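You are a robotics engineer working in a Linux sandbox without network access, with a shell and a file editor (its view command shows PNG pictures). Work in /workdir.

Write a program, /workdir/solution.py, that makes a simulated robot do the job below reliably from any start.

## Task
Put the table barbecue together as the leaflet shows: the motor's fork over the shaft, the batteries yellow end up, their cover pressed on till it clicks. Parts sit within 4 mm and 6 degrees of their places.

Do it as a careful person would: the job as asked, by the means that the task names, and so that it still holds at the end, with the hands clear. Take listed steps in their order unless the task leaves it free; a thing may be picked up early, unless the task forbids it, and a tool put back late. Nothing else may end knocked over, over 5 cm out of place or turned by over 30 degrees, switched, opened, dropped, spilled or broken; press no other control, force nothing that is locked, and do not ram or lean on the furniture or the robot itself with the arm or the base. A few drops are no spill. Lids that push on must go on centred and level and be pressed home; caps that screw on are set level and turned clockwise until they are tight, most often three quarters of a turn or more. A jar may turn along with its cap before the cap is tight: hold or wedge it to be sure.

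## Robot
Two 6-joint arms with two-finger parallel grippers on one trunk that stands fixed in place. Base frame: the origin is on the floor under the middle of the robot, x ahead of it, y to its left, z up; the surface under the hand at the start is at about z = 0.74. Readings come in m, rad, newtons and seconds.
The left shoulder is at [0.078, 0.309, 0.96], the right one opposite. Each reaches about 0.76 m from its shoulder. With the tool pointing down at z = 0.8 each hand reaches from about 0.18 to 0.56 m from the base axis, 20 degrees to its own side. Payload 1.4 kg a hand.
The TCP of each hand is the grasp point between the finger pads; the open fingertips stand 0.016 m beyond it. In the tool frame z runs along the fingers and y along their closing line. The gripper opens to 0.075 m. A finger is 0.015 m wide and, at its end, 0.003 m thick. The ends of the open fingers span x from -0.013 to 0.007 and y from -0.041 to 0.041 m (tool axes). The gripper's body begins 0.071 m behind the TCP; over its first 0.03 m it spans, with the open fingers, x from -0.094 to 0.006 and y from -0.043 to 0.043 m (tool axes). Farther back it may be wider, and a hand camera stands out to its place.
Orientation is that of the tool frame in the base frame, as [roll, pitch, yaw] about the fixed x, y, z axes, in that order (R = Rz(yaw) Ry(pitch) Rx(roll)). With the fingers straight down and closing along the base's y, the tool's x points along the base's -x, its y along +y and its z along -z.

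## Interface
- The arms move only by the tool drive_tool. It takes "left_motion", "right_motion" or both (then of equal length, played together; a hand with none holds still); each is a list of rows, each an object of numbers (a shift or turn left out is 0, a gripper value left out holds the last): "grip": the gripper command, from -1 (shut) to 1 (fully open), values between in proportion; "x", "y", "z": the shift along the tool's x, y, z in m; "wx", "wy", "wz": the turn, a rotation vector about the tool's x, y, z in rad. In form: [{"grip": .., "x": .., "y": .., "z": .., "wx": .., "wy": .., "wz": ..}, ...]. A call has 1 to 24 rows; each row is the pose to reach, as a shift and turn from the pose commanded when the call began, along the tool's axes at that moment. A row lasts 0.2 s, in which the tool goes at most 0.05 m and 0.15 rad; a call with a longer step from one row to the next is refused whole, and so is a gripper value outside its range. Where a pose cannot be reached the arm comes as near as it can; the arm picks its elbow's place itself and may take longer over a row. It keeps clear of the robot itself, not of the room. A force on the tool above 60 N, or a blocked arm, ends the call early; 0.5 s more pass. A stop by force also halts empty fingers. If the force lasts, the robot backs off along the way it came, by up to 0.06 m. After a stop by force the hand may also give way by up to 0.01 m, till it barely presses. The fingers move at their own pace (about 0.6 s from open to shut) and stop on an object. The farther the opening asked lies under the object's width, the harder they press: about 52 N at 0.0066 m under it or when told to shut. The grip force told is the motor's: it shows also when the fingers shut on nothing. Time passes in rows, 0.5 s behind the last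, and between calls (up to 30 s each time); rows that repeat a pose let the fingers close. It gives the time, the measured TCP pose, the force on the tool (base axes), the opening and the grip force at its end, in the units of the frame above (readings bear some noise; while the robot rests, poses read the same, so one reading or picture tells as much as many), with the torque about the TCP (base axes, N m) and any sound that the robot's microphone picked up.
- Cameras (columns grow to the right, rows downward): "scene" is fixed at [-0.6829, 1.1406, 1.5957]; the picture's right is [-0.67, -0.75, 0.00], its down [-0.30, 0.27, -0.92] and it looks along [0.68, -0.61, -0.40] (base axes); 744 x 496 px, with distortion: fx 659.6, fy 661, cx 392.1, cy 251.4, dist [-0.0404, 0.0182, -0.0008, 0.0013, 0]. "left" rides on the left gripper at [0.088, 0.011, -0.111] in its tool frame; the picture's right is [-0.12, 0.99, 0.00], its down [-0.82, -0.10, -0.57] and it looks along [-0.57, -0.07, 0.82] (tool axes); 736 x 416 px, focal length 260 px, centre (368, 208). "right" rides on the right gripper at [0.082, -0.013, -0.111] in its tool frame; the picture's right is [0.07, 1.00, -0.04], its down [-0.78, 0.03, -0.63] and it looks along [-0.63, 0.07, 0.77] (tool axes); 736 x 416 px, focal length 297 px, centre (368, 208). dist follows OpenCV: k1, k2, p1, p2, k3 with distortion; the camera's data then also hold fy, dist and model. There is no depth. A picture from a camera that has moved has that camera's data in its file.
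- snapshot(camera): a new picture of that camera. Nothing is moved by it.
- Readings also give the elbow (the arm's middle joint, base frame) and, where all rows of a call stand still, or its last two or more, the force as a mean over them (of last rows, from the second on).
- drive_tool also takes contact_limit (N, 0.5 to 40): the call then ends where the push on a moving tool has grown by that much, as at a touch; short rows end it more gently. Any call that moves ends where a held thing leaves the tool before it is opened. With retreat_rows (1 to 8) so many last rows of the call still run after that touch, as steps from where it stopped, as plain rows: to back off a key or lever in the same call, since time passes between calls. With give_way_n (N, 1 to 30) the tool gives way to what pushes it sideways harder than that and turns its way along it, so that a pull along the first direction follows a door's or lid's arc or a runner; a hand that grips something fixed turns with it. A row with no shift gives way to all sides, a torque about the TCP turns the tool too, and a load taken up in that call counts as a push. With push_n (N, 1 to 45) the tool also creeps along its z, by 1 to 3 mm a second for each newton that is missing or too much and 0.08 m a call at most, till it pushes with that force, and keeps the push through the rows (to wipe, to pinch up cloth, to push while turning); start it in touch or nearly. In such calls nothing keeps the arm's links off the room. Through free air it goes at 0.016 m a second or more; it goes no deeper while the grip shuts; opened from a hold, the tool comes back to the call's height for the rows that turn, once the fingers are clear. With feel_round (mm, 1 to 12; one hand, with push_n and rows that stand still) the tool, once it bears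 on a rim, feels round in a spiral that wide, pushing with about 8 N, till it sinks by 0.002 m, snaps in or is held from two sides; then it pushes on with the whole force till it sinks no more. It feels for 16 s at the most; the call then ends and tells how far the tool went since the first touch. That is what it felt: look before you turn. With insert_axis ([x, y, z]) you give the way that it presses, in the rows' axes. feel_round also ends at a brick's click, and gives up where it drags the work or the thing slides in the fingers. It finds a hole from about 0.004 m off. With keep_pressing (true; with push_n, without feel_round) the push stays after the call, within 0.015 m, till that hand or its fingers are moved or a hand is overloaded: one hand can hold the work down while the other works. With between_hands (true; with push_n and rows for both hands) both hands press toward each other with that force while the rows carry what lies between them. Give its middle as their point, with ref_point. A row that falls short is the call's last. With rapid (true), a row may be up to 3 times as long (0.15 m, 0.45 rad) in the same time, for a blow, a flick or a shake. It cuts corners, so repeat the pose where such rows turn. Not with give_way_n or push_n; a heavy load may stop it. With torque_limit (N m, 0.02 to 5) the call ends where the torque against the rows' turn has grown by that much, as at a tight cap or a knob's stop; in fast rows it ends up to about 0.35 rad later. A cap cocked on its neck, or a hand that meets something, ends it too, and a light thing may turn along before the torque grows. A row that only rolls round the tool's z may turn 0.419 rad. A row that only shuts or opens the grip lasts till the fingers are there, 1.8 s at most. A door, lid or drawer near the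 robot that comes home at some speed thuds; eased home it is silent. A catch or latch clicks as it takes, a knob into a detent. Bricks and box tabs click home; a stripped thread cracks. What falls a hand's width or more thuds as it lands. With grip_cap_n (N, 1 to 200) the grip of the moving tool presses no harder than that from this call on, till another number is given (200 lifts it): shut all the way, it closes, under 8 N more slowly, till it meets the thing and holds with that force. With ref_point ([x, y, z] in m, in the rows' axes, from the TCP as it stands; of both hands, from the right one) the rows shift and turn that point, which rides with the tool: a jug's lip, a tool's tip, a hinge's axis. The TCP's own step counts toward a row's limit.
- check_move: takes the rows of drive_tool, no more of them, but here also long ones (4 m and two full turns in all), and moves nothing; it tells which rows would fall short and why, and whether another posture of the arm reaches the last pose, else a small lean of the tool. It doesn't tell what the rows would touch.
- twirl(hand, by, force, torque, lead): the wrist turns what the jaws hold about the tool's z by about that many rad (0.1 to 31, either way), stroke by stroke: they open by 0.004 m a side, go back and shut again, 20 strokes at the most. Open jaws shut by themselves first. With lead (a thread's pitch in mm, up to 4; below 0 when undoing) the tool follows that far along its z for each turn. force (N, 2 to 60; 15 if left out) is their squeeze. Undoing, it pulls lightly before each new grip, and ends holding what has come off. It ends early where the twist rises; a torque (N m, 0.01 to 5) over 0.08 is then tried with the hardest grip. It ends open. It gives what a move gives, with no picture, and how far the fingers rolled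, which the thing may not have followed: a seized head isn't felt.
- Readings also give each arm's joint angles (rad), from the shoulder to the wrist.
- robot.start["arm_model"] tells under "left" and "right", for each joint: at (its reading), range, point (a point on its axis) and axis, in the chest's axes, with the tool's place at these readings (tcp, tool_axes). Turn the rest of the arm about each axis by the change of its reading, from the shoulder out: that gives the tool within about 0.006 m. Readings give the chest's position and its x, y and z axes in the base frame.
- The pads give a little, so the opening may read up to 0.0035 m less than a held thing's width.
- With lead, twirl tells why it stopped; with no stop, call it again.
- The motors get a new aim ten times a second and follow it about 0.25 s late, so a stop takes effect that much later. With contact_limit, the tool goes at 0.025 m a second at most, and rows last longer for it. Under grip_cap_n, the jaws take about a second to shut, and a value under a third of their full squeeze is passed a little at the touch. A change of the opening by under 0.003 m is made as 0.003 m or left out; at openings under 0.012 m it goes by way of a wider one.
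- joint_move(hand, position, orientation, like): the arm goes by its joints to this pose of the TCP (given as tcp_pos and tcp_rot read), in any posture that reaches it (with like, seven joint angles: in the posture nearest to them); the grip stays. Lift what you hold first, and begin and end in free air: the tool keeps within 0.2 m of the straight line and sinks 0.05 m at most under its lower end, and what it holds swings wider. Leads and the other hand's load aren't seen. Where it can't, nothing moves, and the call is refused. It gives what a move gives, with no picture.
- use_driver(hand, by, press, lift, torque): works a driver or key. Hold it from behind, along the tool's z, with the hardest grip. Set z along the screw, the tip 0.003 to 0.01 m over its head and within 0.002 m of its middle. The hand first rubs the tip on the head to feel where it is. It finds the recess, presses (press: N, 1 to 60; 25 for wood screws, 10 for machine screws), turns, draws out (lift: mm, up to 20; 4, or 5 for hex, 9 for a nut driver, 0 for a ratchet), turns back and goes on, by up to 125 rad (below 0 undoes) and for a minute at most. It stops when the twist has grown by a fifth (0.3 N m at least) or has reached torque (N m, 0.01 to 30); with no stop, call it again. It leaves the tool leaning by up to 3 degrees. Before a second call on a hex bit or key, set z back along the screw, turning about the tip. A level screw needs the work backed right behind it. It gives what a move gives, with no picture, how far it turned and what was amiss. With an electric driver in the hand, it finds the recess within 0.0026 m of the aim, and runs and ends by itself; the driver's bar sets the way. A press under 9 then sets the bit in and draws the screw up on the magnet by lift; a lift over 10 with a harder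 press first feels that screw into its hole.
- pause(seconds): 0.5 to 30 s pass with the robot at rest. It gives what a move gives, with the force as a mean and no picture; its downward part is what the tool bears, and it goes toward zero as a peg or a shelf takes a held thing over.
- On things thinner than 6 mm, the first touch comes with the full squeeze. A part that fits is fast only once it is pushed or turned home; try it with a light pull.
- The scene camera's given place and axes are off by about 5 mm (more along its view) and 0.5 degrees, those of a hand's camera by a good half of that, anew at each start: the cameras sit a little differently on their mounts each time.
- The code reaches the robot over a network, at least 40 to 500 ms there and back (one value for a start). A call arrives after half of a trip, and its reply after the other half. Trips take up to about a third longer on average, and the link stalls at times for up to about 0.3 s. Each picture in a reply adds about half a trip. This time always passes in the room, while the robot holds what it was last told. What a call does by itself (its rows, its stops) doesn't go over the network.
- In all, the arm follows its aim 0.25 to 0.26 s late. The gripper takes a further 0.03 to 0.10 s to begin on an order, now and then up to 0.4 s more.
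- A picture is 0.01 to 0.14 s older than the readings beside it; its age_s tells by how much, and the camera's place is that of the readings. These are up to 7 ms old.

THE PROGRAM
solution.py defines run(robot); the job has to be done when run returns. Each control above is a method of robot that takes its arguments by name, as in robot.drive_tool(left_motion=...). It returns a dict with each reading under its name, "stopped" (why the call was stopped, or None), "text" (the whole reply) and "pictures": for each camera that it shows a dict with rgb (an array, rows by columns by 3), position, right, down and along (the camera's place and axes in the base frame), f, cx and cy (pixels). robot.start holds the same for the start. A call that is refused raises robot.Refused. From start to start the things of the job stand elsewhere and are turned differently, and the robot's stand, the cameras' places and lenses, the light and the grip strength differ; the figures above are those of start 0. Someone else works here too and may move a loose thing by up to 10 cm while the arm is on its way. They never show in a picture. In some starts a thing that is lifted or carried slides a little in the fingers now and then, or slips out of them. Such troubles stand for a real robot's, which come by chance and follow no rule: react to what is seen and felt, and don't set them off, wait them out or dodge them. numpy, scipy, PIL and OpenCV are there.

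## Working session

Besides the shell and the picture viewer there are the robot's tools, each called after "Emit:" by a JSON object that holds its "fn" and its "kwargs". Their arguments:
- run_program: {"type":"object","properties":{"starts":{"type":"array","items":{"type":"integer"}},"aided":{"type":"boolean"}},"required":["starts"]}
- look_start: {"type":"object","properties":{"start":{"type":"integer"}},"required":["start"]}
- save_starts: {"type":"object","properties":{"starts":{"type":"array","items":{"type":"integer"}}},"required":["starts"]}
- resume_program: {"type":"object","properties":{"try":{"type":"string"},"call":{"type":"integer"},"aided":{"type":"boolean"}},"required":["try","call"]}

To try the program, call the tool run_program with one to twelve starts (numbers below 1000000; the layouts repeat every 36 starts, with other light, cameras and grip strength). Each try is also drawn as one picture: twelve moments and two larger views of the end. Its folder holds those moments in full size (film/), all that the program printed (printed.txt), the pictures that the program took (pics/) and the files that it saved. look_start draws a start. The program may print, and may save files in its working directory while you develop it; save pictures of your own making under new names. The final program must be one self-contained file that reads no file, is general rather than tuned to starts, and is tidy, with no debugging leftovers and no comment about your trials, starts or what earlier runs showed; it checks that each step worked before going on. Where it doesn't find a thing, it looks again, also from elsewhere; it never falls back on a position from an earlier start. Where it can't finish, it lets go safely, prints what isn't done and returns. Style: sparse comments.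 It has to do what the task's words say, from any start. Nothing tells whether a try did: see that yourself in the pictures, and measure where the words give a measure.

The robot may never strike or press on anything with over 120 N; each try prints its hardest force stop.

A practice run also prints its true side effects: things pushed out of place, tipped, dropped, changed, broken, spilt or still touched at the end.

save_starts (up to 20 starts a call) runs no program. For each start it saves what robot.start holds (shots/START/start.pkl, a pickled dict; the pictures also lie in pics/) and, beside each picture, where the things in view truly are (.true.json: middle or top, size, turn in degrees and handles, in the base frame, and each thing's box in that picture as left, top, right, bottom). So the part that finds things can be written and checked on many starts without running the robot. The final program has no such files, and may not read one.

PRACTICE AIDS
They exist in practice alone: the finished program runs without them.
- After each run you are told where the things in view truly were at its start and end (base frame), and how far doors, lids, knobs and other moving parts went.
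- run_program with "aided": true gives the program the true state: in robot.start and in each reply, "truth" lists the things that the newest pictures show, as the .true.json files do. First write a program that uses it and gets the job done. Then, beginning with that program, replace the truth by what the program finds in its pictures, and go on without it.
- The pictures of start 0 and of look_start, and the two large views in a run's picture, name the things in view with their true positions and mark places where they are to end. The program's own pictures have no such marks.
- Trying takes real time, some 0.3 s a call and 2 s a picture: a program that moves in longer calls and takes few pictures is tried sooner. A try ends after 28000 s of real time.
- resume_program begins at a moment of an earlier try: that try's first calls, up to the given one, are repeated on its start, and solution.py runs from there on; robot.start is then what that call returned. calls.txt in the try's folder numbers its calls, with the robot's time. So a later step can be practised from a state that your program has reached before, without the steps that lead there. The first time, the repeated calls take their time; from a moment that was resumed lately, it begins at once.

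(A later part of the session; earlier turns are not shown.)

```bash
cd /workdir && cat src/g_plan.py
```

```text
from f_find import *  # build: drop


# ---------------------------------------------------------------- planning

REGRIP_COST, DRAG_COST, PULL_COST, HOPELESS_COST = 2.5, 2.0, 4.6, 9.0


class Planner(Finder):
    """Chooses grips, places to set parts down, and where the trough has to stand."""

    def grips(self, kind):
        holds = kind.holds
        return pose(holds.axes, holds.points * self.scale - PAD * holds.axes[..., 2])

    def opening(self, kind, hold):
        width = kind.holds.widths[hold] * self.scale
        return np.clip(WIDEST, width + 0.009, width + 2 * kind.play)

    def lift(self, thing):
        """How far a part has to be raised to come free."""
        kind = thing.kind
        return 0.008 + (kind.entry if thing.rides_on(self.trough) or thing.fallen else kind.lift)

    def seat_on_trough(self, step):
        _, place, yaw = STEPS[step]
        return pose(rz(yaw * DEG), np.multiply(place, MM * self.scale))

    def riders(self):
        """The trough and all that is on it."""
        return [thing for thing in self.things if thing.rides_on(self.trough)]

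    # grips

    def strain(self, arm, tools, rise, rough=False):
        """What it costs to come near the arm's limits at the poses and `rise` above them."""
        solve = arm.joints_for if rough else arm.solve
        spare = np.minimum(solve(tools)[1], solve(shift(z=rise) @ tools)[1]) - 0.03 * rough
        return np.where(spare > 0.025, 8 * (0.25 - spare).clip(0), np.inf)

    def pick_costs(self, arm, thing, at=None, ignore=()):
        """For each hold, the cost of taking the thing by it, and the best of its like turns."""
        kind, real = thing.kind, at is None
        tools = (thing.at if real else at) @ kind.turns[:, None] @ self.grips(kind)
        distinct, first, back = np.unique(tools.reshape(-1, 16).round(5) + 0, True, True, axis=0)
        distinct = distinct.reshape(-1, 4, 4)
        lift = self.lift(thing) if real else 0.018
        costs = self.strain(arm, distinct, lift)
        for tool in thing.tried * real:
            costs += 2 * np.exp(-norm(twist_between(tool, distinct) * np.repeat([50, 4], 3), axis=1) ** 2)
        holds = first % tools.shape[1]
        widths = kind.holds.widths[holds] * self.scale
        for width in np.unique(widths[np.isfinite(costs)]):
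            some = np.isfinite(costs) & (widths == width)
            there = distinct[some]
            angles = arm.solve(np.array([there, there @ shift(z=-0.04), shift(z=lift) @ there]))[0]
            gaps = self.clearance(arm, angles, self.opening(kind, holds[some][0]),
                                  ignore=ignore if real else [thing]).min(0)
            if real:
                shut = self.clearance(arm, angles[0], width + 0.004, ignore=[thing, *ignore])
                gaps = np.minimum(gaps, shut + 0.001)
            costs[some] += np.where(gaps > 0.002, 100 * (0.004 - gaps).clip(0), np.inf)
        costs = costs[back].reshape(tools.shape[:2]) + kind.turn_costs[:, None]
        return costs.min(0), costs.argmin(0)

    def room_costs(self, arm, step):
        """For each hold, the cost of its own, and none but if the hand has room at the seat."""
        kind, size = STEPS[step][0], pose(np.eye(3) * self.scale)
        bodies = [self.trough.body] + [(STEPS[k][0].shape, self.trough.at @ self.seat_on_trough(k) @ size)
                                       for k in range(step)]
        tools = self.trough.at @ self.seat_on_trough(step) @ self.grips(kind)
        costs = kind.holds.costs.copy()
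        for width in np.unique(kind.holds.widths):
            some, balls = kind.holds.widths == width, arm.hand_balls(width * self.scale + 0.004)
            radii = balls[:, 3] + 0.005 * (balls[:, 3] > 0.008)
            gaps = self.gap(apply(tools[some], balls[:, :3]), radii, bodies)
            costs[some] += np.where(gaps > -0.003, 500 * (0.001 - gaps).clip(0), np.inf)
        return costs

    def seat_costs(self, arm, step):
        kind = STEPS[step][0]
        tools = self.trough.at @ self.seat_on_trough(step) @ self.grips(kind)
        costs = self.room_costs(arm, step) + self.strain(arm, tools, kind.entry + 0.02)
        some = np.isfinite(costs)
        if some.any():
            gaps = self.clearance(arm, arm.solve(tools[some])[0], 0.03,
                                  ignore=self.riders() + [self.parts[step]])
            costs[some] += np.where(gaps > 0.008, 0, np.inf)
        return costs

    def plan_direct(self, step):
        """The cheapest arm, hold and like turn that bring a step's part to its seat in one go."""
        plans = []
        for arm in self.arms:
            costs, turns = self.pick_costs(arm, self.parts[step])
            costs += self.seat_costs(arm, step)
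            plans.append((costs.min(), arm, costs.argmin(), turns[costs.argmin()]))
        return min(plans, key=lambda plan: plan[0])

    # the table from above

    def free_map(self, bodies, above=0.0):
        """Each cell's distance from the bodies' parts that stand higher than `above`."""
        free = np.ones(MAP_SIZE, np.uint8)
        for shape, placement in bodies:
            for hull in shape.hulls:
                corners = apply(placement, hull)
                if corners[:, 2].max() > self.level + above:
                    patch(free, corners, 0)
        return cv2.distanceTransform(free, cv2.DIST_L2, 5).clip(0, 100) * CELL

    def mark_table(self):
        """The table is trusted only as far as things stand on it."""
        area = np.zeros(MAP_SIZE, np.uint8)
        patch(area, np.concatenate([apply(thing.body[1], thing.kind.shape.corners)
                                    for thing in self.things if thing.parent is self.table]), 1)
        self.inland = cv2.distanceTransform(area, cv2.DIST_L2, 5) * CELL

    def free_spots(self, thing, lie, keep_off=()):
        """Poses on the table where the thing has room, and a cost for tight ones."""
        period = thing.kind.period if abs(lie[2, 2]) > 0.9 else 2 * np.pi
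        x, y, yaw = combinations(np.arange(0.2, 0.72, 0.025), np.arange(-0.75, 0.5, 0.025),
                                 np.arange(0, period - DEG, 30 * DEG))
        spots = pose(rz(yaw), np.c_[x, y, 0 * x + self.level])
        bodies = [t.body for t in self.things if t is not thing] + list(keep_off)
        outline = footprint(apply(lie, thing.kind.shape.probes) * self.scale)
        room = least_on(self.free_map(bodies), spots, outline)
        good = (room > 0.018) & (least_on(self.inland, spots, outline) > 0.003)
        return spots[good] @ self.lying(lie), 40 * (0.045 - room[good]).clip(0)

    def stopovers(self, thing, picks, seats, keep_off):
        """Batches of spots to set a part down at, with their costs: first those from which it may
        go straight on, and for a fallen part then roomy ones, to turn it over in."""
        kind, grips = thing.kind, self.grips(thing.kind)
        spots, crowded = self.free_spots(thing, kind.lies[0], keep_off)

        def cheapest(arm, costs):
            holds = [k for k in np.lexsort((costs, ~kind.holds.usual)) if np.isfinite(costs[k])][:40]
            turns = kind.turns[kind.turn_costs == 0]
            tools = (turns[::len(turns) // 6 or 1, None] @ grips[holds]).reshape(-1, 4, 4)
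            return (self.strain(arm, spots[:, None] @ tools, 0.02, rough=True)
                    + np.resize(costs[holds], len(tools))).min(1, initial=np.inf)

        rough = (np.minimum(*map(cheapest, self.arms, picks + kind.holds.costs))
                 + np.minimum(*map(cheapest, self.arms, seats))
                 + crowded + norm(spots[:, :3, 3] - thing.at[:3, 3], axis=1))
        order = np.argsort(rough)[:min(60, np.isfinite(rough).sum())]
        for first in range(0, len(order), 10):
            yield [(spots[k], crowded[k]) for k in order[first:first + 10]]
        roomy = []
        for lie, arm in product(kind.lies * int(thing.fallen), self.arms):
            spots, crowded = self.free_spots(thing, lie, keep_off)
            order = np.argsort(crowded + 5 * np.abs(norm((spots[:, :3, 3] - arm.foot)[:, :2], axis=1) - 0.36)
                               + np.abs(spots[:, 1, 3]))
            firsts = np.unique(spots[order, :3, :3].round(3) + 0, True, axis=0)[1]
            roomy += [(spots[k], crowded[k]) for k in order[firsts]]
        if roomy:
            yield roomy

    def plan_shift(self, step, keep_off=()):
        """Where to set a step's part down on the cheapest way to its seat: arm, hold, turn, spot."""
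        thing, kind = self.parts[step], STEPS[step][0]
        picks, likes = np.swapaxes([self.pick_costs(arm, thing) for arm in self.arms], 0, 1)
        seats = np.array([kind.holds.costs if keep_off else self.seat_costs(arm, step) for arm in self.arms])
        for batch in self.stopovers(thing, picks, seats, keep_off):
            spots, crowded = zip(*batch)
            there, turns = np.moveaxis([[self.pick_costs(arm, thing, spot) for arm in self.arms]
                                        for spot in spots], 2, 0)
            to_go = seats
            for _ in range(1 + 3 * thing.fallen):
                onward = (there + to_go).min((1, 2)) + crowded + REGRIP_COST
                costs = there + kind.holds.costs + onward[:, None, None]
                to_go = np.minimum(seats, costs.min(0))
            if np.isfinite(costs + picks).any():
                best = spot, side, hold = np.unravel_index((costs + picks).argmin(), costs.shape)
                return self.arms[side], hold, int(likes[side, hold]), spots[spot] @ kind.turns[int(turns[best])]
        return None

    def plan_press(self, step):
        """An arm, and where its fingertips go on the top of a seated part, in the trough's axes."""
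        heading, pitch = combinations(np.arange(0, 360, 15) * DEG, np.arange(0, 25, 5) * DEG)
        touches = (self.seat_on_trough(step) @ shift(z=STEPS[step][0].shape.high[2] * self.scale)
                   @ pose(rz(heading) @ ry(-pitch) @ DOWN) @ shift(z=-0.015))
        tools, plans = self.trough.at @ touches, []
        for arm in self.arms:
            gaps = self.clearance(arm, arm.solve(tools)[0], 0.024, ignore=[self.parts[step]])
            costs = (self.strain(arm, tools, 0.03) + 8 * pitch + np.abs(np.sin(heading))
                     + np.where(gaps > 0.002, 0, np.inf))
            plans.append((costs.min(), arm, touches[costs.argmin()]))
        return min(plans, key=lambda plan: plan[0])

    def plan_pull(self, thing):
        """How to draw a far part nearer under a fingertip: the arm, its pose and the way."""
        corners = apply(thing.body[1], thing.kind.shape.corners)
        top = np.r_[apply(thing.body[1], thing.kind.shape.middle)[:2], corners[:, 2].max()]
        arm = min(self.arms, key=lambda one: norm(top - one.foot))
        if thing.parent is not self.table or norm(top - arm.foot) < 0.66:
            return None
        radial = np.arctan2(*(top - arm.foot)[1::-1])
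        heading, pitch, roll = combinations(radial + np.arange(-30, 31, 10) * DEG,
                                            np.arange(40, 86, 5) * DEG, np.arange(-90, 91, 30) * DEG)
        axes = (rz(heading) @ ry(-pitch) @ DOWN @ rz(roll))[roll != 0]
        tips = (finger_sections()[0] * MM + [0, WIDEST / 2, 0])
        tips = np.r_[tips, tips * [1, -1, 1]] @ axes.mT
        lowest = tips[np.arange(len(tips)), tips[..., 2].argmin(1)]
        tools = pose(axes, top + 0.004 * rz(radial)[:, 0] - lowest)

        def costs(tools):
            gaps = self.clearance(arm, arm.solve(tools)[0], WIDEST, ignore=[thing])
            return self.strain(arm, tools, 0.015) + np.where(gaps > 0.008, 0, np.inf)

        first = costs(tools) + 4 * tools[:, 2, 2]
        room = self.free_map([t.body for t in self.things if t is not thing])
        outline, plans = footprint(corners - top), []
        for angle, length in product(radial + np.arange(-60, 61, 20) * DEG, (0.03, 0.06, 0.09)):
            way = -length * rz(angle)[:, 0]
            gaps = least_on(room, pose(position=np.linspace(top, top + way, 8)), outline)
            if gaps.min() > min(0.02, gaps[0] - 0.003):
                both_ends = first + costs(shift(*way) @ tools)
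                taking = self.pick_costs(arm, thing, shift(*way) @ thing.at)[0] + thing.kind.holds.costs
                cost = both_ends.min() + min(taking.min(), HOPELESS_COST) + 10 * norm(top + way - arm.foot)
                plans.append((cost, arm, tools[both_ends.argmin()], way))
        plans = [plan for plan in plans if np.isfinite(plan[0])]
        return min(plans, key=lambda plan: plan[0])[1:] if plans else None

    # the trough's place

    def stand_costs(self, stands, steps, rough):
        """For each pose of the trough, what the steps would cost. The first has to be possible."""
        total = np.zeros(len(stands))
        for step, holds in steps:
            kind, alive = STEPS[step][0], np.isfinite(total)
            best = np.full(alive.sum(), np.inf if step == steps[0][0] else HOPELESS_COST)
            for arm, costs in zip(self.arms, holds):
                for hold in np.nonzero(np.isfinite(costs) & kind.holds.usual)[0]:
                    open_to = best > costs[hold]
                    if open_to.any():
                        tools = stands[alive][open_to] @ (self.seat_on_trough(step) @ self.grips(kind)[hold])
                        cost = costs[hold] + self.strain(arm, tools, kind.entry + 0.025, rough)
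                        rear = apply(tools, [arm.mount[:3, 3], (-0.08, 0, -0.08)])
                        cost[rear[..., 0].min(1) < 0.19] = np.inf
                        best[open_to] = np.minimum(best[open_to], cost)
            total[alive] += best
            total[total > total.min() + 16] = np.inf
        return total

    def rehearse(self, stand, steps):
        """What the steps would cost with the trough at one pose, minding all that is in the way."""
        before, total = [(thing.parent, thing.local) for thing in self.things], 0
        self.trough.local = inv(self.table.at) @ stand
        for step in steps:
            thing = self.parts[step]
            picks = np.array([self.pick_costs(arm, thing)[0] for arm in self.arms])
            seats = np.array([self.seat_costs(arm, step) for arm in self.arms])
            regrip = REGRIP_COST if thing.parent is self.table else np.inf
            total += min((picks + seats).min(), min(picks.min() + regrip, 2 * HOPELESS_COST)
                         + min(seats.min(), 2 * HOPELESS_COST)) * (1 + (step == steps[0]))
            thing.parent, thing.local = self.trough, self.seat_on_trough(step)
        for thing, (parent, local) in zip(self.things, before):
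            thing.parent, thing.local = parent, local
        return total

    def plan_drag(self, steps, reluctance):
        """The trough's way to the best place for the steps, and the small parts that bar it."""
        here, riders = self.trough.at, self.riders()
        grid = [here[0, 3] + np.arange(-30, 8) * 0.018, here[1, 3] + np.arange(-14, 15) * 0.018,
                yaw_of(here) + np.arange(-20, 21) * 9 * DEG]
        x, y, yaw = combinations(*grid)
        number = np.arange(len(x)).reshape([len(g) for g in grid])
        stands, start = pose(rz(yaw), np.c_[x, y, 0 * x + here[2, 3]]), number[30, 14, 20]

        outline = footprint(np.concatenate([apply(inv(here) @ t.body[1], t.kind.shape.probes)
                                            for t in riders] + [TROUGH_FLOOR * self.scale]))
        tiers = np.array([0, 0.036, 0.053, 0.075])
        tier = np.searchsorted(tiers, outline[:, 2] - 0.005).clip(1) - 1
        near = np.nonzero((least_on(self.inland, stands, outline[tier == 0]) > 0.012)
                          | (norm(stands[:, :3, 3] - here[:3, 3], axis=1) < 0.04)
                          & (np.abs(yaw - yaw[start]) < 10 * DEG))[0]

        def gaps(things, tiers):
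            least, bodies = np.zeros(len(stands)), [thing.body for thing in things]
            least[near] = np.min([least_on(self.free_map(bodies, above), stands[near], outline[tier == k])
                                  for k, above in enumerate(tiers)], 0)
            return least

        rest = [t for t in self.things if t not in riders and t.rides_on(self.table)]
        small = [t for t in rest if t.kind in (MOTOR, BATTERY, COVER)]
        groups = [[t for t in rest if t not in small]] + [[t] for t in small]
        passing = np.array([gaps(group, tiers) for group in groups])
        beside = np.array([gaps([t for t in group if t in self.parts], 0 * tiers) for group in groups])
        crowded = 60 * (0.03 - beside).clip(0) + 4 * (beside < 0.005)
        crowded[0] /= 4

        moves = np.array([m for m in product((-1, 0, 1), repeat=3) if any(m)])
        inner = np.intersect1d(number[1:-1, 1:-1, 1:-1], near)
        tails = np.repeat(inner, len(moves))
        heads = tails + np.tile(moves @ number.strides // number.itemsize, len(inner))
        lengths = np.tile(norm(moves * [0.018, 0.018, 0.025], axis=1), len(inner))
        ways = []
        for stays in product((True, False), repeat=len(small)):
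            stays = np.array([True, *stays])
            gap = passing[stays].min(0)
            free = gap[heads] > min(0.009, gap[start] - 0.002)
            weights = lengths * (2 + 500 * (0.025 - gap[heads]).clip(0))
            graph = csr_matrix((weights[free], (tails[free], heads[free])), (len(x), len(x)))
            cost, before = dijkstra(graph, indices=start, return_predecessors=True)
            cost += reluctance * (cost > 0) + REGRIP_COST * (~stays).sum() + crowded[stays].sum(0)
            ways.append((cost, before, [t for t, stay in zip(small, stays[1:]) if not stay]))

        holds = []
        for step in steps:
            regrip = REGRIP_COST if self.parts[step].parent is self.table else np.inf
            holds.append((step, [self.room_costs(arm, step) + np.minimum(
                self.pick_costs(arm, self.parts[step], ignore=riders)[0], regrip) for arm in self.arms]))
        way = np.min([cost for cost, _, _ in ways], 0)
        goals = np.nonzero(np.isfinite(way))[0]
        for rough in (True, False):
            total = way[goals] + self.stand_costs(stands[goals], holds, rough)
            goals = goals[np.argsort(total)[:min(200, np.isfinite(total).sum())]]
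        trials = [start]
        for goal in goals:
            apart = norm(twist_between(stands[goal], stands[trials]) * np.repeat([1, 0.12], 3), axis=1)
            if len(trials) < 10 and apart.min() > 0.005 * len(trials):
                trials.append(goal)
        path = [min(trials, key=lambda goal: way[goal] + self.rehearse(stands[goal], steps))]
        _, before, barring = min(ways, key=lambda one: one[0][path[0]])
        while path[-1] != start:
            path.append(before[path[-1]])
        corners = np.c_[x, y, yaw][path[::-1]]
        corners[1:-1] = (corners[:-2] + 2 * corners[1:-1] + corners[2:]) / 4
        return pose(rz(corners[:, 2]), np.insert(corners[:, :2], 2, here[2, 3], 1)), barring

    def plan_trough_grip(self, path):
        """The arm and hold that take the trough farthest along its way."""
        grips, riders, plans = self.grips(TROUGH), self.riders(), []
        for arm in self.arms:
            costs = self.pick_costs(arm, self.trough)[0] + TROUGH.holds.costs
            for hold in np.nonzero(np.isfinite(costs))[0]:
                angles, spare = arm.solve(path @ grips[hold])
                free = (spare > 0.025) & (self.clearance(arm, angles, 0.02, ignore=riders) > 0.012)
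                reach = np.cumprod(free).sum()
                while 1 < reach < len(path) and spare[reach - 1] < 0.12:
                    reach -= 1
                cost = costs[hold] + 4 * (0.25 - spare[reach - 1]).clip(0)
                plans.append((cost - 0.6 * reach - 3 * (reach == len(path)), arm, hold, reach))
        plans = [plan for plan in plans if plan[3] > 1]
        return min(plans, key=lambda plan: plan[0])[1:] if plans else None
```

```bash
cd /workdir && cat src/d_arm.py
```

```text
from b_parts import *  # build: drop
from c_view import *  # build: drop


# ---------------------------------------------------------------- what is known, and how well

class Belief:
    """One Kalman filter over the kit's size, the arms' faults and all poses."""

    def __init__(self):
        self.spread, self.members = np.zeros((0, 0)), []
        self.scale = 1.0
        self.span = self.join(self, [0.025])

    def join(self, member, deviations):
        first = len(self.spread)
        self.spread = block_diag(self.spread, np.diag(np.square(deviations)))
        self.members.append(member)
        return slice(first, len(self.spread))

    def correct(self, change):
        self.scale *= 1 + change[0]

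    def fade(self, span, share, deviations):
        """Keeps a share of what is known about some states and adds new doubt."""
        self.spread[span] *= share
        self.spread[:, span] *= share
        self.spread[span, span] += np.diag(np.square(deviations))

    def update(self, slope, noise, information, pull):
        shared = self.spread @ slope.T
        gain = shared @ inv(np.eye(6) + information @ (slope @ shared + noise))
        self.spread -= gain @ information @ shared.T
        self.spread = (self.spread + self.spread.T) / 2
        change = gain @ pull
        for member in self.members:
            member.correct(change[member.span])


class Frame:
    """An estimated pose, fixed to a parent frame or to the room."""

    def __init__(self, belief, parent, local, deviations):
        self.belief, self.parent, self.local = belief, parent, local
        self.span = belief.join(self, deviations)

    @property
    def at(self):
        return self.local if self.parent is None else self.parent.at @ self.local

    def correct(self, change):
        self.local = nudged(self.local, change)

    def slope(self):
        """How the pose in the room follows from the filter's states."""
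        slope, axes = np.zeros((6, len(self.belief.spread))), np.eye(3)
        if self.parent is not None:
            axes = self.parent.at[:3, :3]
            slope = lever(axes @ self.local[:3, 3]) @ self.parent.slope()
        slope[:, self.span] += both(axes)
        return slope

    def attach(self, parent, at, deviations):
        self.parent, self.local = parent, inv(parent.at) @ at
        self.belief.fade(self.span, 0, deviations)

    def loosen(self, deviations):
        self.belief.fade(self.span, 1, deviations)


class Thing(Frame):
    def __init__(self, kind, parent, local, deviations):
        super().__init__(parent.belief, parent, local, deviations)
        self.kind, self.fallen, self.tried, self.origins = kind, False, [], []

    @property
    def body(self):
        """The shape, and the map from its nominal axes into the room."""
        return self.kind.shape, self.at @ pose(np.eye(3) * self.belief.scale)

    def rides_on(self, frame):
        return (frame in (self, self.parent)
                or isinstance(self.parent, Thing) and self.parent.rides_on(frame))


# ---------------------------------------------------------------- the arms

LIMITS = np.array([[-2.5, -1.535, -1.33, -3.106, -1.535, -2.059],
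                   [2.5, 2.059, 1.483, -0.035, 1.535, 2.059]])
INNER_LIMITS = LIMITS + [[0.05, 0.05, 0.2, 0.05, 0.05, 0.03], [-0.03] * 6]
SHOULDER, UPPER_ARM = np.array([0.02, 0, 0]), np.array([0, 0, 0.264])
FOREARM, WRIST = np.array([0.245, 0, 0.06]), np.array([0, 0, -0.074])
HAND = np.array([0.044, 0, 0.1663])
WIDEST = 0.075
PAD = 0.0075  # from the TCP to the middle of the pads' ends

# Joint offsets and gains, sag, the foot's shift and tilt, the tool's, and a rest that drifts.
DRIFT = sigmas(0.7, 0.7, 0.8, 0.15, 0.15, 0.15)
FAULTS = np.r_[0.02, 0.015, 0.02, 0.03, 0.03, 0.03, [0.005] * 6, 0.002, 0.003, 0.012, 0.012,
               0.007, 0.007, 0.004, 0.01, 0.01, 0.001, 0.001, 0.001, 0.005, 0.005, DRIFT]


def finger_sections():
    """Rings of corners along a finger, with its pad at y = 0."""
    rings = []
    for z, thick in ((15, 2.6), (-14.5, 6.3), (-52.6, 19.4), (-66, 19.4)):
        near, far = 6.3 + 0.067 * (15 - z), -7.3 - 0.667 * (15 - z)
        rings.append([(near, 0, z), (near, thick, z), (far, thick, z), (far, 0, z)])
    return np.array(rings)


def gripper_shape(width):
    body = box(-94, 8, -56, 56, -100, -63).corners
    solids = [Solid(body[:4], body[4:], np.zeros((0, 2, 4)))]
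    for side in SIDES:
        rings = (finger_sections() + [0, width / MM / 2, 0]) * [1, side, 1]
        tip = [(rings[0, 0], rings[0, 3]), (rings[0, 0], rings[0, 1])]
        for k, (a, b) in enumerate(zip(rings, rings[1:])):
            edges = ([(a[1], b[1]), (a[3], b[3])] + tip)[:4 - 2 * k]
            solids.append(Solid(a, b, with_radius(np.reshape(edges, (-1, 2, 3)))))
    return Shape(solids, step=1.5)


def finger_balls():
    rings, balls = finger_sections()[::-1], []
    for z in (14, 8, 2, -5, -13, -22, -32, -43, -55):
        near, far, thick = (np.interp(z, rings[:, 0, 2], values)
                            for values in (rings[:, 0, 0], rings[:, 2, 0], rings[:, 1, 1]))
        count = round((near - far) / (thick + 3))
        balls += [(x, thick / 2, z, thick / 2)
                  for x in np.linspace(far + thick / 2, near - thick / 2, max(count, 3))]
    return np.array(balls + [(-68, 9, -58, 10), (-86, 9, -64, 10)]) * MM


FINGER_BALLS = finger_balls()
HAND_BALLS = MM * np.array(
    [(x, y, -79, 18) for x in (-8, -32, -56, -80) for y in (-30, 0, 30)]
    + [(-44, 0, z, 35) for z in (-115, -155, -195)] + [(-85, 0, -112, 22)]
    + [(x, 0, -121, 9) for x in (5, 28, 50, 72)])


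def camera_pose(picture):
    u, _, v = np.linalg.svd(np.c_[picture["right"], picture["down"], picture["along"]])
    return pose(u @ v, picture["position"])


class Arm:
    """One arm. `reading` and `command` are in the robot's own terms, `at` is the true pose."""

    def __init__(self, robot, belief, side):
        self.robot, self.belief, self.side = robot, belief, side
        self.foot = np.array([0.06, 0.3 if side == "left" else -0.3, 0.96])
        self.faults = np.zeros(len(FAULTS))
        self.span = belief.join(self, FAULTS)
        self.angles, self.droop, self.miss = np.zeros((3, 6))
        self.held, self.held_width, self.clicked = None, 0, False
        self.note(robot.start)
        self.command = self.aim = self.reading
        self.in_step, self.finger_views = False, 0
        picture = robot.start["pictures"].get(side) or robot.snapshot(camera=side)["pictures"][side]
        self.mount = inv(self.reading) @ camera_pose(picture)
        self.camera = Frame(belief, self, self.mount, sigmas(3, 3, 3.5, 0.3, 0.3, 0.3))

    # kinematics

    def joints_for(self, readings):
        """Joint angles for tool poses, and how much room is left to the nearest limit."""
        wrist = readings[..., :3, 3] - readings[..., :3, :3] @ HAND - self.foot
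        swing = np.arctan2(wrist[..., 1], wrist[..., 0])
        m = rz(-swing) @ readings[..., :3, :3] @ DOWN
        tip = np.arctan2(m[..., 0, 2], m[..., 2, 2])
        out = np.hypot(wrist[..., 0], wrist[..., 1]) - SHOULDER[0] - WRIST[2] * np.sin(tip)
        up = wrist[..., 2] - WRIST[2] * np.cos(tip)
        a, b, span = norm(UPPER_ARM), norm(FOREARM), np.hypot(out, up)
        bend = np.arccos(np.clip((span ** 2 - a * a - b * b) / (2 * a * b), -1, 1))
        lean = np.arctan2(out, up) - np.arctan2(b * np.sin(bend), a + b * np.cos(bend))
        elbow = bend - np.arctan2(FOREARM[0], FOREARM[2])
        angles = np.stack([swing, lean, elbow, tip - lean - elbow,
                           -np.arcsin(m[..., 1, 2].clip(-1, 1)),
                           np.arctan2(m[..., 1, 0], m[..., 1, 1])], -1)
        spare = np.minimum(angles - LIMITS[0], LIMITS[1] - angles).min(-1)
        return angles, np.minimum(spare, 7 * (a + b - span))

    def links(self, angles):
        """The places of shoulder, elbow and both wrist joints, the joints' axes and the tool."""
        swing, tips = rz(angles[..., 0]), np.cumsum(angles[..., 1:4], -1)
        frames = [swing] + [swing @ ry(tips[..., k]) for k in range(3)]
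        steps = [m @ link for m, link in zip(frames, (SHOULDER, UPPER_ARM, FOREARM, WRIST))]
        places = self.foot + np.cumsum(np.stack(steps, -2), -2)
        tool = frames[3] @ rx(angles[..., 4]) @ rz(angles[..., 5]) @ DOWN
        axes = np.stack([swing[..., 2]] + [swing[..., 1]] * 3 + [frames[3][..., 0], -tool[..., 2]], -2)
        return places, axes, pose(tool, places[..., 3, :] + tool @ HAND)

    def sensitivity(self, angles):
        """The twist of the tool for one unit of each fault."""
        places, axes, tool = self.links(angles)
        foot = np.broadcast_to(self.foot, places[..., :1, :].shape)
        pivots = np.concatenate([foot, places, places[..., 3:, :]], -2)
        tcp, own = tool[..., None, :3, 3], tool[..., :3, :3].mT
        room = np.broadcast_to(np.eye(3), own.shape)

        def turning(axis, pivot):
            return np.concatenate([np.cross(axis, tcp - pivot), axis], -1)

        def sliding(axis):
            return np.concatenate([axis, 0 * axis], -1)

        masses = np.concatenate([(places[..., :2, :] + places[..., 1:3, :]) / 2, places[..., 3:, :],
                                 apply(tool, [[-0.044, 0, -0.11]])], -2)
        weights = np.triu(np.tile([11.8, 8.8, 7.8, 6.9], (4, 1)))
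        moments = weights @ masses - weights.sum(1)[:, None] * places
        torques = (np.cross(UP, moments) * axes[..., 1:5, :]).sum(-1, keepdims=True)
        joints = turning(axes, pivots)
        return np.concatenate([joints, joints * angles[..., None], joints[..., 1:5, :] * torques,
                               sliding(room), turning(room[..., :2, :], foot),
                               sliding(own), turning(own[..., :2, :], tcp),
                               sliding(room), turning(room, tcp)], -2).mT

    def reading_for(self, tools):
        readings = tools
        for _ in range(3):
            readings = nudged(tools, -self.sensitivity(self.joints_for(readings)[0]) @ self.faults)
        return readings

    def solve(self, tools):
        return self.joints_for(self.reading_for(tools))

    def hand_balls(self, width):
        """Balls that fill the hand, as rows of x, y, z and a radius in the tool's axes."""
        finger = FINGER_BALLS + [0, width / 2, 0, 0]
        camera = [[*apply(self.mount, [x, 0, -0.013]), 0.018] for x in (-0.01, 0.01)]
        return np.r_[finger, finger * [1, -1, 1, 1], HAND_BALLS, camera]

    def balls(self, angles, width):
        """Centres and radii of the balls of hand and forearm, and the true tool pose."""
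        places, axes, tool = self.links(angles)
        tool, hand = nudged(tool, self.sensitivity(angles) @ self.faults), self.hand_balls(width)
        shares = np.linspace(0, 1, 6)[:, None]
        forearm = places[..., 1:2, :] * (1 - shares) + places[..., 2:3, :] * shares
        drive = places[..., 3:, :] + 0.07 * axes[..., 4:5, :]
        return (np.concatenate([apply(tool, hand[:, :3]), drive, forearm], -2),
                np.r_[hand[:, 3], [0.045] * 7], tool)

    # as a member of the filter

    @property
    def at(self):
        return nudged(self.reading, self.effects @ self.faults)

    def correct(self, change):
        self.faults = self.faults + change

    def slope(self):
        slope = np.zeros((6, len(self.belief.spread)))
        slope[:, self.span] = self.effects
        return slope

    def stand_at(self, reading):
        angles = self.joints_for(reading)[0]
        kept = np.exp(-norm(angles - self.angles) / 0.8)
        self.belief.fade(slice(self.span.stop - 6, self.span.stop), kept,
                         DRIFT * np.sqrt(1 - kept ** 2))
        self.faults[-6:] *= kept
        self.reading, self.angles, self.effects = reading, angles, self.sensitivity(angles)

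    # motion

    def note(self, reply):
        self.reply = reply
        axes = Rotation.from_euler("xyz", reply[f"{self.side}_tcp_rot"]).as_matrix()
        self.stand_at(pose(axes, reply[f"{self.side}_tcp_pos"]))
        self.width = reply[f"{self.side}_gripper_width"]
        self.force = np.array(reply[f"{self.side}_contact_force"])  # dev
        self.clicked |= any(sound in str(reply.get("heard")) for sound in ("snap", "click"))

    def hold(self, thing):
        self.held, self.held_width, self.clicked = thing, self.width, False

    def drive(self, readings, opening=None):
        """Runs through poses, one a row."""
        for first in range(0, len(readings), 24):
            goals = np.asarray(readings[first:first + 24])
            rows = [dict(zip(("x", "y", "z", "wx", "wy", "wz"), row))
                    for row in twist_between(np.eye(4), inv(self.command) @ goals).tolist()]
            if opening is not None:
                rows[0]["grip"] = float(np.clip(2 * opening / WIDEST - 1, -1, 1))
            self.note(self.robot.drive_tool(**{f"{self.side}_motion": rows}))
            self.command = goals[-1]
            stopped = self.reply["stopped"] or "out of reach" in self.reply["text"]
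            if stopped:
                self.command, self.in_step = self.reading, False
            if self.held and self.width < 0.4 * self.held_width:
                raise Lost(self.held)
            if stopped:
                raise Trouble(f"the {self.side} arm was stopped")

    def move(self, tool, step=0.012):
        """Goes straight to a true pose, and notes by how much it has missed it."""
        self.aim, wanted = tool, self.reading_for(tool)
        way = twist_between(self.command, nudged(wanted, -self.droop))
        count = int(max(norm(way[:3]) / step, norm(way[3:]) / 0.08)) + 1
        shares = np.r_[np.arange(1, count), count - 0.25, count] / count
        self.drive(nudged(self.command, shares[:, None] * way))
        self.miss = twist_between(wanted, self.reading)

    def trim(self):
        """Lets later moves make up for the last miss, as far as it is more than mere scatter."""
        size = norm(self.miss[:3])
        self.droop = self.droop + self.miss * (0.3 + 0.55 * size ** 2 / (size ** 2 + 0.0015 ** 2))
        self.miss = np.zeros(6)

    def follow(self, path, pace):
        """Goes along a path of joint angles, starting and ending gently."""
        path, self.droop = np.r_[[self.joints_for(self.command)[0]], path[1:]], np.zeros(6)
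        tools = self.links(path)[2]
        steps = twist_between(tools[:-1], tools[1:])
        rows = np.maximum(norm(steps[:, :3], axis=1) / 0.05, norm(steps[:, 3:], axis=1) / 0.15)
        done = np.r_[0, np.cumsum(rows + 1e-6)]
        count = int(done[-1] / pace) + 4
        speeds = np.minimum(np.minimum(np.arange(count) + 1, count - np.arange(count)) / 3, 1)
        wanted = np.cumsum(speeds) / speeds.sum() * done[-1]
        angles = np.stack([np.interp(wanted, done, joint) for joint in path.T], -1)
        self.drive(self.links(angles)[2])
        self.miss = twist_between(self.command, self.reading)

    def fall_in_step(self):
        """After a stop the commanded pose is not known exactly; a joint move sets it anew."""
        try:
            self.note(self.robot.joint_move(
                hand=self.side, position=self.command[:3, 3].tolist(),
                orientation=Rotation.from_matrix(self.command[:3, :3]).as_euler("xyz").tolist(),
                like=self.reply[f"{self.side}_joint angles"]))
            self.in_step = True
        except self.robot.Refused:
            self.command = self.reading
        self.miss = twist_between(self.command, self.reading)

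    def push(self, force):
        self.note(self.robot.drive_tool(**{f"{self.side}_motion": [{}] * 8}, push_n=force))
        self.command, self.in_step = self.reading, False

    def jaws(self, opening):
        self.drive([self.command] * 2, opening)
```

```bash
cd /workdir && cat src/e_room.py && cat dev/rel.py && cat dev/o.sh
```

```text
from d_arm import *  # build: drop


# ---------------------------------------------------------------- seeing and moving in the room

TRUNK = Shape([box(-150, 148, -430, 430, 830, 897), box(-90, 50, -60, 60, 0, 1700)]
              + [rod((60, s * 300, 897), (60, s * 300, 1000), 52) for s in SIDES], step=100)
STANDING = sigmas(1, 1, 0.3, 0.15, 0.15, 1)
PUSHED = sigmas(7, 7, 0, 0, 0, 4)
RATTLED = sigmas(1, 1, 0.3, 0.7, 0.2, 0.4)
JOLTED = sigmas(2, 2, 3, 2, 2, 2)


class Room:
    """The things on the table as the cameras see them, and the arms among them."""

    def __init__(self, robot):
        self.robot, self.belief, self.things = robot, Belief(), []
        self.table = Frame(self.belief, None, shift(z=0.74), sigmas(0, 0, 8, 0, 0, 0))
        self.arms = [Arm(robot, self.belief, side) for side in HANDS]
        self.scene, self.unknown = None, 0.0

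    @property
    def scale(self):
        return self.belief.scale

    @property
    def level(self):
        return self.table.at[2, 3]

    def other(self, arm):
        return self.arms[arm is self.arms[0]]

    def all(self, kind):
        return [thing for thing in self.things if thing.kind is kind]

    def add(self, kind, at, deviations):
        """Takes note of a thing on the table, and of what it holds if it is a rack."""
        thing = Thing(kind, self.table, inv(self.table.at) @ at, deviations)
        self.things += [thing] + [Thing(part, thing, shift(*np.multiply(place, MM * self.scale)), loose)
                                  for part, place, loose in STOCK.get(kind, ())]
        return thing

    # seeing

    def look(self, arm=None):
        """A new picture from a hand, or from the scene camera, without the robot in it."""
        name = arm.side if arm else "scene"
        picture = self.robot.snapshot(camera=name)["pictures"][name]
        if arm:
            arm.stand_at(camera_pose(picture) @ inv(arm.mount))
        elif self.scene is None:
            self.scene = Frame(self.belief, None, camera_pose(picture), sigmas(8, 8, 8, .5, .5, .5))
        frame = arm.camera if arm else self.scene
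        view = View(picture, frame.at)
        view.frame, view.reading = frame, arm and arm.reading
        if arm:
            gripper = gripper_shape(arm.width)
            if arm.finger_views < 4 and arm.width > 0.05 and not arm.held:
                self.find_fingers(arm, view, gripper)
            for hull in gripper.hulls:
                view.blank(apply(arm.at, hull), 16 if hull[:, 2].max() < -0.05 else 3)
        for hull in TRUNK.hulls:
            view.blank(hull)
        for seen in [self.other(arm)] if arm else self.arms:
            centres, radii, _ = seen.balls(seen.angles, seen.width)
            upper = np.linspace(*seen.links(seen.angles)[0][:2], 7)
            view.blank_balls(np.r_[centres, upper], np.r_[radii, [0.04] * 7] + 0.012)
        return view

    def find_fingers(self, arm, view, gripper):
        """The fingers' outline tells how the camera truly sits on the hand."""
        slope = arm.slope() - lever(arm.at[:3, 3] - view.eye) @ arm.camera.slope()
        noise = np.diag(sigmas(0.3, 0.3, 0.3, 0.3, 0.3, 0.3) ** 2)
        fit = fit_shape(view, gripper, arm.at, slope @ self.belief.spread @ slope.T + noise, 1)
        if fit.over(0.4):
            self.accept(view, arm, fit, slope, noise)
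            arm.finger_views += 1

    def restored(self, view):
        """The view, with its camera placed by all that is known now."""
        if view.reading is not None:
            view.frame.parent.stand_at(view.reading)
        view.camera = view.frame.at
        return view

    def expect(self, view, thing):
        """How the thing's pose in the picture follows from the states, and the picture's noise."""
        self.restored(view)
        sight = thing.at[:3, 3] - view.eye
        slope = thing.slope() - lever(sight) @ view.frame.slope()
        slope[:3, 0] -= sight
        blur = 0.1 * MM + 0.25 * norm(sight) / view.f
        return slope, np.diag([blur] * 3 + [blur / thing.kind.shape.extent] * 3) ** 2

    def accept(self, view, frame, fit, slope, noise):
        surprise = twist_between(frame.at, fit.at)
        noise = noise + np.diag(np.repeat(0.08 * norm(surprise.reshape(2, 3), axis=1), 3)) ** 2
        self.belief.update(slope, noise, fit.information, fit.information @ surprise + fit.pull)
        view.camera = view.frame.at

    def whole(self, thing, riders):
        into = inv(thing.body[1])
        return thing.kind.shape.joined([(t.kind.shape, into @ t.body[1]) for t in riders])

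    def fit(self, view, thing, tries=20, doubt=np.zeros(6)):
        """Fits a thing, and with the trough the parts that sit snugly on it."""
        slope, noise = self.expect(view, thing)
        extra = both(thing.parent.at[:3, :3]) * doubt
        spread = slope @ self.belief.spread @ slope.T + noise + extra @ extra.T
        snug = [t for t in self.things
                if thing.kind is TROUGH and t.kind in (REST, MOTOR, COVER) and t.rides_on(thing)]
        others = [t.body for t in self.things if t is not thing and t not in snug]
        return fit_shape(view, self.whole(thing, snug), thing.at, spread, self.scale, others, tries)

    def observe(self, view, thing, doubt=None, tries=20):
        """Corrects the belief by the thing's edges. With `doubt` it may have moved that far.
        Tells whether the thing was seen, or None if the picture cannot show it."""
        fit, plain = self.fit(view, thing, tries), thing.kind.plain
        if fit.length < 50:
            return None
        for widening, least in ((1, plain), (2.5, plain + 0.12)) if doubt is not None else ():
            moved = self.fit(view, thing, 100 if fit.score > 0.55 else 500, widening * doubt)
            if (moved.over(max(least, fit.score + 0.02 + 15 / fit.length))
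                    and moved.evidence > 1.1 * fit.evidence):
                thing.loosen(widening * doubt)
                fit = moved
            if fit.over(plain):
                break
        if fit.over(plain):
            self.accept(view, thing, fit, *self.expect(view, thing))
        return fit.over(plain)

    def track(self, view, thing):
        """Observes a thing that may have moved a little, and first what it rests on."""
        doubt = PUSHED + JOLTED * thing.fallen
        if thing.parent in self.arms:
            if thing.kind is SHAFT:  # seen along its length, it does not show a slide
                return self.observe(view, thing)
            self.mind_slide(view, thing, -0.012 * UP)
            doubt = sigmas(2, 0.2, 2, 0.3, 0.16 / thing.kind.shape.extent, 0.3)
        elif isinstance(thing.parent, Thing):
            self.track(view, thing.parent)
            doubt = RATTLED
        thing.loosen(0.05 * doubt)
        return self.observe(view, thing, doubt)

    def evidence(self, views, thing, poses, tries, doubt=np.zeros(6)):
        """How well the pictures bear out each of some poses of a thing."""
        before, gains = thing.local, []
        for thing.local in inv(thing.parent.at) @ poses:
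            gains.append(sum(self.fit(view, thing, tries, doubt).evidence for view in views))
        thing.local = before
        print('  slide', np.array(gains).round())  # dev
        return np.array(gains)

    def choose(self, views, thing, poses, tries, doubt=np.zeros(6)):
        """Moves a thing to the one of the poses that the pictures bear out clearly better, if any."""
        choices = inv(thing.parent.at) @ [thing.at, *poses]
        gains = self.evidence(views, thing, [thing.at, *poses], tries, doubt)
        gains[0] += 12 + 0.05 * abs(gains[0])
        thing.local = choices[gains.argmax()]
        return gains.argmax()

    def mind_offset(self, views, thing):
        """Notes how far a long part lies from the middle of its rack."""
        offsets = np.arange(-24, 25, 4) * MM
        gains = self.evidence(views, thing, thing.at @ shift(offsets), 10) + 40 * (offsets == 0)
        thing.local = thing.local @ shift(np.average(offsets, weights=np.exp((gains - gains.max()) / 20)))

    def mind_slide(self, view, thing, way, tries=4):
        """Notes how far along a way the thing has slid, if it has."""
        z = thing.at[2, 3]  # dev
        if self.choose([view], thing, pose(position=np.linspace(way / 8, way, 8)) @ thing.at, tries):
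            note(f'slid{(z - thing.at[2, 3]) / MM:.0f}')  # dev
            thing.loosen(sigmas(0.7, 0, 1, 0, 0.5, 0))

    def mind_jolt(self, views, thing):
        """Notes if a thing lies askew, or beside where it is thought to be."""
        poses = [self.fit(view, thing, 200, widening * JOLTED).at for view in views for widening in (1, 2.5)]
        if self.choose(views, thing, poses, 10, JOLTED / 4):
            thing.loosen(JOLTED)

    def mind_twins(self, views, thing):
        """Turns a thing round in the belief if the pictures show it the other way round."""
        def evidence(view, local):
            thing.local = local
            if thing.kind is not BATTERY:
                return self.fit(view, thing).evidence
            ends = apply(thing.body[1], [[0, 0, 0.039], [0, 0, 0.008]])
            axis, sight = thing.at[:3, 2], unit(self.restored(view).eye - ends[0])
            facing = sight - axis * (axis @ sight)
            yellow = view.lab()[view.index(view.project(ends + 0.012 * unit(facing))[0])][:, 2]
            return (yellow[0] - yellow[1]) * view.shows(ends).all() * (norm(facing) > 0.4)

        doubted = thing.kind is BATTERY or thing.fallen
        choices = [thing.local @ twin for twin in [np.eye(4)] + thing.kind.twins
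                   if doubted or twin[2, 2] > 0]
        if len(choices) > 1:
            gains = np.array([sum(evidence(view, local) for view in views) for local in choices])
            print('  twins', thing.kind.name, gains)  # dev
            gains[0] += 12
            thing.local = choices[gains.argmax()]

    # moving

    def gap(self, centres, radii, bodies):
        """The least distance of each set of balls from the table and the bodies."""
        gaps = centres[..., 2] - self.level - self.unknown + 0.003 * (radii < 0.002)
        for shape, placement in bodies:
            gaps = np.minimum(gaps, shape.distance(apply(inv(placement), centres), radii + 0.025))
        return (gaps - radii).min(-1)

    def clearance(self, arm, angles, width, load=None, ignore=()):
        """For each posture, the least gap between the arm with its load and everything else."""
        centres, radii, tool = arm.balls(angles, width)
        own = np.arange(len(radii) - 7)
        least = (TRUNK.distance(centres, radii + 0.05) - radii)[..., own[:-2]].min(-1) - 0.022
        if load is not None:
            own = np.r_[own, len(radii) + np.arange(len(load))]
            centres = np.concatenate([centres, apply(tool, load)], -2)
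            radii = np.r_[radii, np.zeros(len(load))]
        bodies = [t.body for t in self.things if t is not arm.held and t not in ignore]
        least = np.minimum(least, self.gap(centres, radii, bodies + [(TRUNK, np.eye(4))]))

        shoulder, elbow = np.split(arm.links(angles)[0][..., :2, :], 2, -2)
        offsets, along = centres[..., own, :] - shoulder, unit(elbow - shoulder)
        nearest = (offsets * along).sum(-1, keepdims=True).clip(0, 0.264) * along
        return np.minimum(least, (norm(offsets - nearest, axis=-1) - radii[own] - 0.04).min(-1))

    def load_of(self, arm):
        return arm.held and apply(arm.held.local, arm.held.kind.shape.probes * self.scale)

    def gap_between_arms(self, arm, angles):
        def balls(one, at):
            centres, radii, tool = one.balls(at, one.width)
            big = (radii > 0.008) | (np.arange(len(radii)) % 6 == 0)
            load = np.zeros((0, 3)) if one.held is None else self.load_of(one)[::4]
            return (np.concatenate([centres[..., big, :], apply(tool, load)], -2),
                    np.r_[radii[big], np.full(len(load), 0.01)])

        other = self.other(arm)
        (a, ra), (b, rb) = balls(arm, angles), balls(other, other.angles)
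        return (norm(a[..., None, :] - b, axis=-1) - ra[:, None] - rb).min((-1, -2))

    def detours(self, arm, goal):
        """Paths of joint angles to a pose: the straight one, then up, over and down, ever wider."""
        ends = np.array([arm.command, arm.reading_for(goal)])
        legs = arm.joints_for(shift(z=np.arange(0, 0.4, 0.0125)) @ ends[:, None])[0]
        legs[:, 1:] = legs[:, 1:].clip(*INNER_LIMITS)
        level = np.rint((ends[:, 2, 3].max() - ends[:, 2, 3]) / 0.0125).astype(int)
        shapes = [((0, 0), 0)] + [(level + rise, 0) for rise in range(0, 16, 3)]
        chance = np.random.default_rng(0)
        for width in np.linspace(0.1, 0.6, 150):
            bulge = width * (chance.normal(size=6) - [0, 0.5, 0.8, 0, 0, 0])
            shapes.append((chance.integers(0, level + 10), bulge))
        for (up, down), bulge in shapes:
            first, last = legs[0, :up + 1], legs[1, :down + 1][::-1]
            count = int((np.abs(first[-1] - last[0]) + 3 * np.abs(bulge)).max() / 0.04) + 2
            share = np.linspace(0, 1, count)[1:-1, None]
            over = first[-1] + share * (last[0] - first[-1]) + np.sin(np.pi * share) * bulge
            path = np.r_[first, over.clip(*INNER_LIMITS), last]
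            outward = ((arm.links(path)[0][:, 3] - arm.foot) * rz(path[:, 0])[..., 0]).sum(1)
            if outward.min() > min(0.09, *outward[[0, -1]]) - 0.01:
                yield path

    def route(self, arm, goal):
        """The first path that keeps clear of everything, or else the one that does so best."""
        best = -1, None
        for path in self.detours(arm, goal):
            gaps = np.minimum(self.clearance(arm, path, arm.width, self.load_of(arm)),
                              self.gap_between_arms(arm, path) - 0.02)
            gone = np.r_[0, np.cumsum(norm(np.diff(path, axis=0), axis=1))]
            wanted = np.minimum(np.minimum(gaps[0] + 0.02 * gone, 0.02),
                                gaps[-1] + 0.02 * (gone[-1] - gone)) - 0.002
            share = ((gaps + 0.003) / (wanted.clip(0) + 0.003))[gaps < wanted].min(initial=1)
            if share > best[0]:
                best = share, path
            if share > 0.85:
                break
        if -1 < best[0] < 0.8: self.tight(arm, *best)  # dev
        return best[1] if best[0] > 0.45 else None

    def travel(self, arm, goal, opening=None):
        path = self.route(arm, goal)
        if path is None:
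            raise Trouble(f"the {arm.side} arm finds no free way")
        arm.follow(path, pace=0.6 if arm.held else 0.85)
        if not arm.in_step or norm(arm.miss[:3]) > (0.012 if arm.held else 0.005):
            arm.fall_in_step()
        if opening is not None and abs(opening - arm.width) > 0.004:
            arm.jaws(opening)

    def leanings(self, arm, tools):
        """The poses, leant ever more from or toward the shoulder."""
        leans = np.array([0, 0.05, -0.05, 0.1, -0.1, 0.2, -0.2, 0.35])
        axis = np.cross(tools[..., :3, 3] - arm.foot, UP)
        return nudged(tools, np.multiply.outer(leans, np.concatenate([0 * axis, unit(axis)], -1)))

    def within_reach(self, arm, tool):
        tools = self.leanings(arm, tool)
        return tools[np.argmax(arm.solve(tools)[1].clip(None, 0.01))]

    def stand_off(self, arm, tool, distance, opening):
        """A pose about that far behind the given one, in reach and with room for the jaws."""
        if distance < 0.01:
            return shift(z=distance) @ tool
        back, up = combinations(distance * np.array([1, 0.7, 0.4]), distance * np.arange(5) / 3)
        tools = self.leanings(arm, shift(z=up) @ tool @ shift(z=-back)).reshape(-1, 4, 4)
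        angles, spare = arm.solve(tools)
        cost = (norm(twist_between(tools[0], tools) * np.repeat([1, 0.15], 3), axis=1)
                + 20 * (distance / 6 - self.clearance(arm, angles, opening)).clip(0)
                + 20 * (0.03 - spare).clip(0))
        return tools[cost.argmin()]

    def hover(self, arm, tool):
        """Stands the open hand off from a pose, so that its camera sees what is there."""
        self.travel(arm, self.stand_off(arm, tool, 0.06, 0.065), 0.065)

    def park(self, arm):
        angles = np.array([np.sign(arm.foot[1]) * 0.7, 0.1, -0.1, -0.2, 0, 0])
        if np.abs(arm.angles - angles).max() > 0.25:
            self.travel(arm, arm.links(angles)[2])

    def visit(self, arm, target, heading, elevation, distance):
        """Brings a hand's camera to look at a point, as nearly as it can from the given side."""
        radial = np.arctan2(*(target - arm.foot)[1::-1])
        yaw, pitch, far = combinations(radial + np.arange(-2.1, 2.2, 0.3), np.arange(-0.3, 1.3, 0.2),
                                       (1, 1.25, 1.5, 2, 2.6, 3.4))
        axes = rz(yaw) @ ry(-pitch) @ DOWN
        sight = arm.mount[:3, :3] @ rx(0.25)[:, 2]
        tools = pose(axes, target - axes @ arm.mount[:3, 3] - distance * far[:, None] * (axes @ sight))
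        cost = norm(axes @ sight - rz(heading) @ ry(elevation)[:, 0], axis=1) + 0.6 * far
        angles, spare = arm.solve(tools)
        order = [k for k in np.argsort(cost) if spare[k] > 0.06][:60]
        free = (self.clearance(arm, angles[order], WIDEST, self.load_of(arm)) > 0.024) \
            & (self.gap_between_arms(arm, angles[order]) > 0.045)
        if not free.any():
            raise Trouble(f"the {arm.side} camera has no place to look from")
        self.travel(arm, tools[order][free][0], None if arm.held else WIDEST)
        return self.look(arm)
# rel.py RUN name [a b]: truth of a part in the trough's axes over time (aided runs)
import sys,pickle,glob; sys.path.insert(0,'/workdir/src')
from b_parts import *
np.set_printoptions(precision=1,suppress=True,linewidth=200)
D=pickle.load(open(sorted(glob.glob(f'/workdir/runs/*{sys.argv[1]}/log.pkl'))[-1],'rb')); last=None
a,b=map(int,sys.argv[3:5]) if len(sys.argv)>3 else (0,10**6)
for i,(_,_,r) in list(enumerate(D['log']))[a:b]:
    N={}
    for x in r.get('truth') or []: N.setdefault(x['name'].split()[-1],[]).append(x)
    if 'trough' not in N: continue
    t=N['trough'][0]; s=t['size'][0]/.312
    M=pose(rz(t['yaw']*DEG),(*t['centre'][:2],t['foot_top_z'][0]+.002))@shift(-.025*s,-.0225*s)
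    o=' '.join(f"{apply(inv(M),x['centre'])/s/MM} {wrap(x['yaw']-t['yaw'],180):.0f} t{x['tilt']}" for x in N.get(sys.argv[2],[]) if norm(apply(inv(M),x['centre'])[:2])<.2)
    if o and o!=last: print(i,o); last=o
#!/bin/bash
# o.sh RUN pattern before after: log excerpt, with runs of like fits folded
grep -m1 -B${3:-20} -A${4:-3} -- "$2" /workdir/runs/$1/out.txt | awk '/^ +fit/{k=$4 $5 $6; sub(/[0-9.]+\/[0-9]+$/,"",k); sub(/ scale.*/,""); gsub(/ +/," "); if(k==last){pp=p;p=$0;next} if(pp)print pp; if(p)print p; pp="";p=$0;last=k;next} {if(/slide/){p="";pp=""} if(pp)print pp; if(p)print p; p="";pp="";last=""; gsub(/ +/," "); print substr($0,1,130)}'
```

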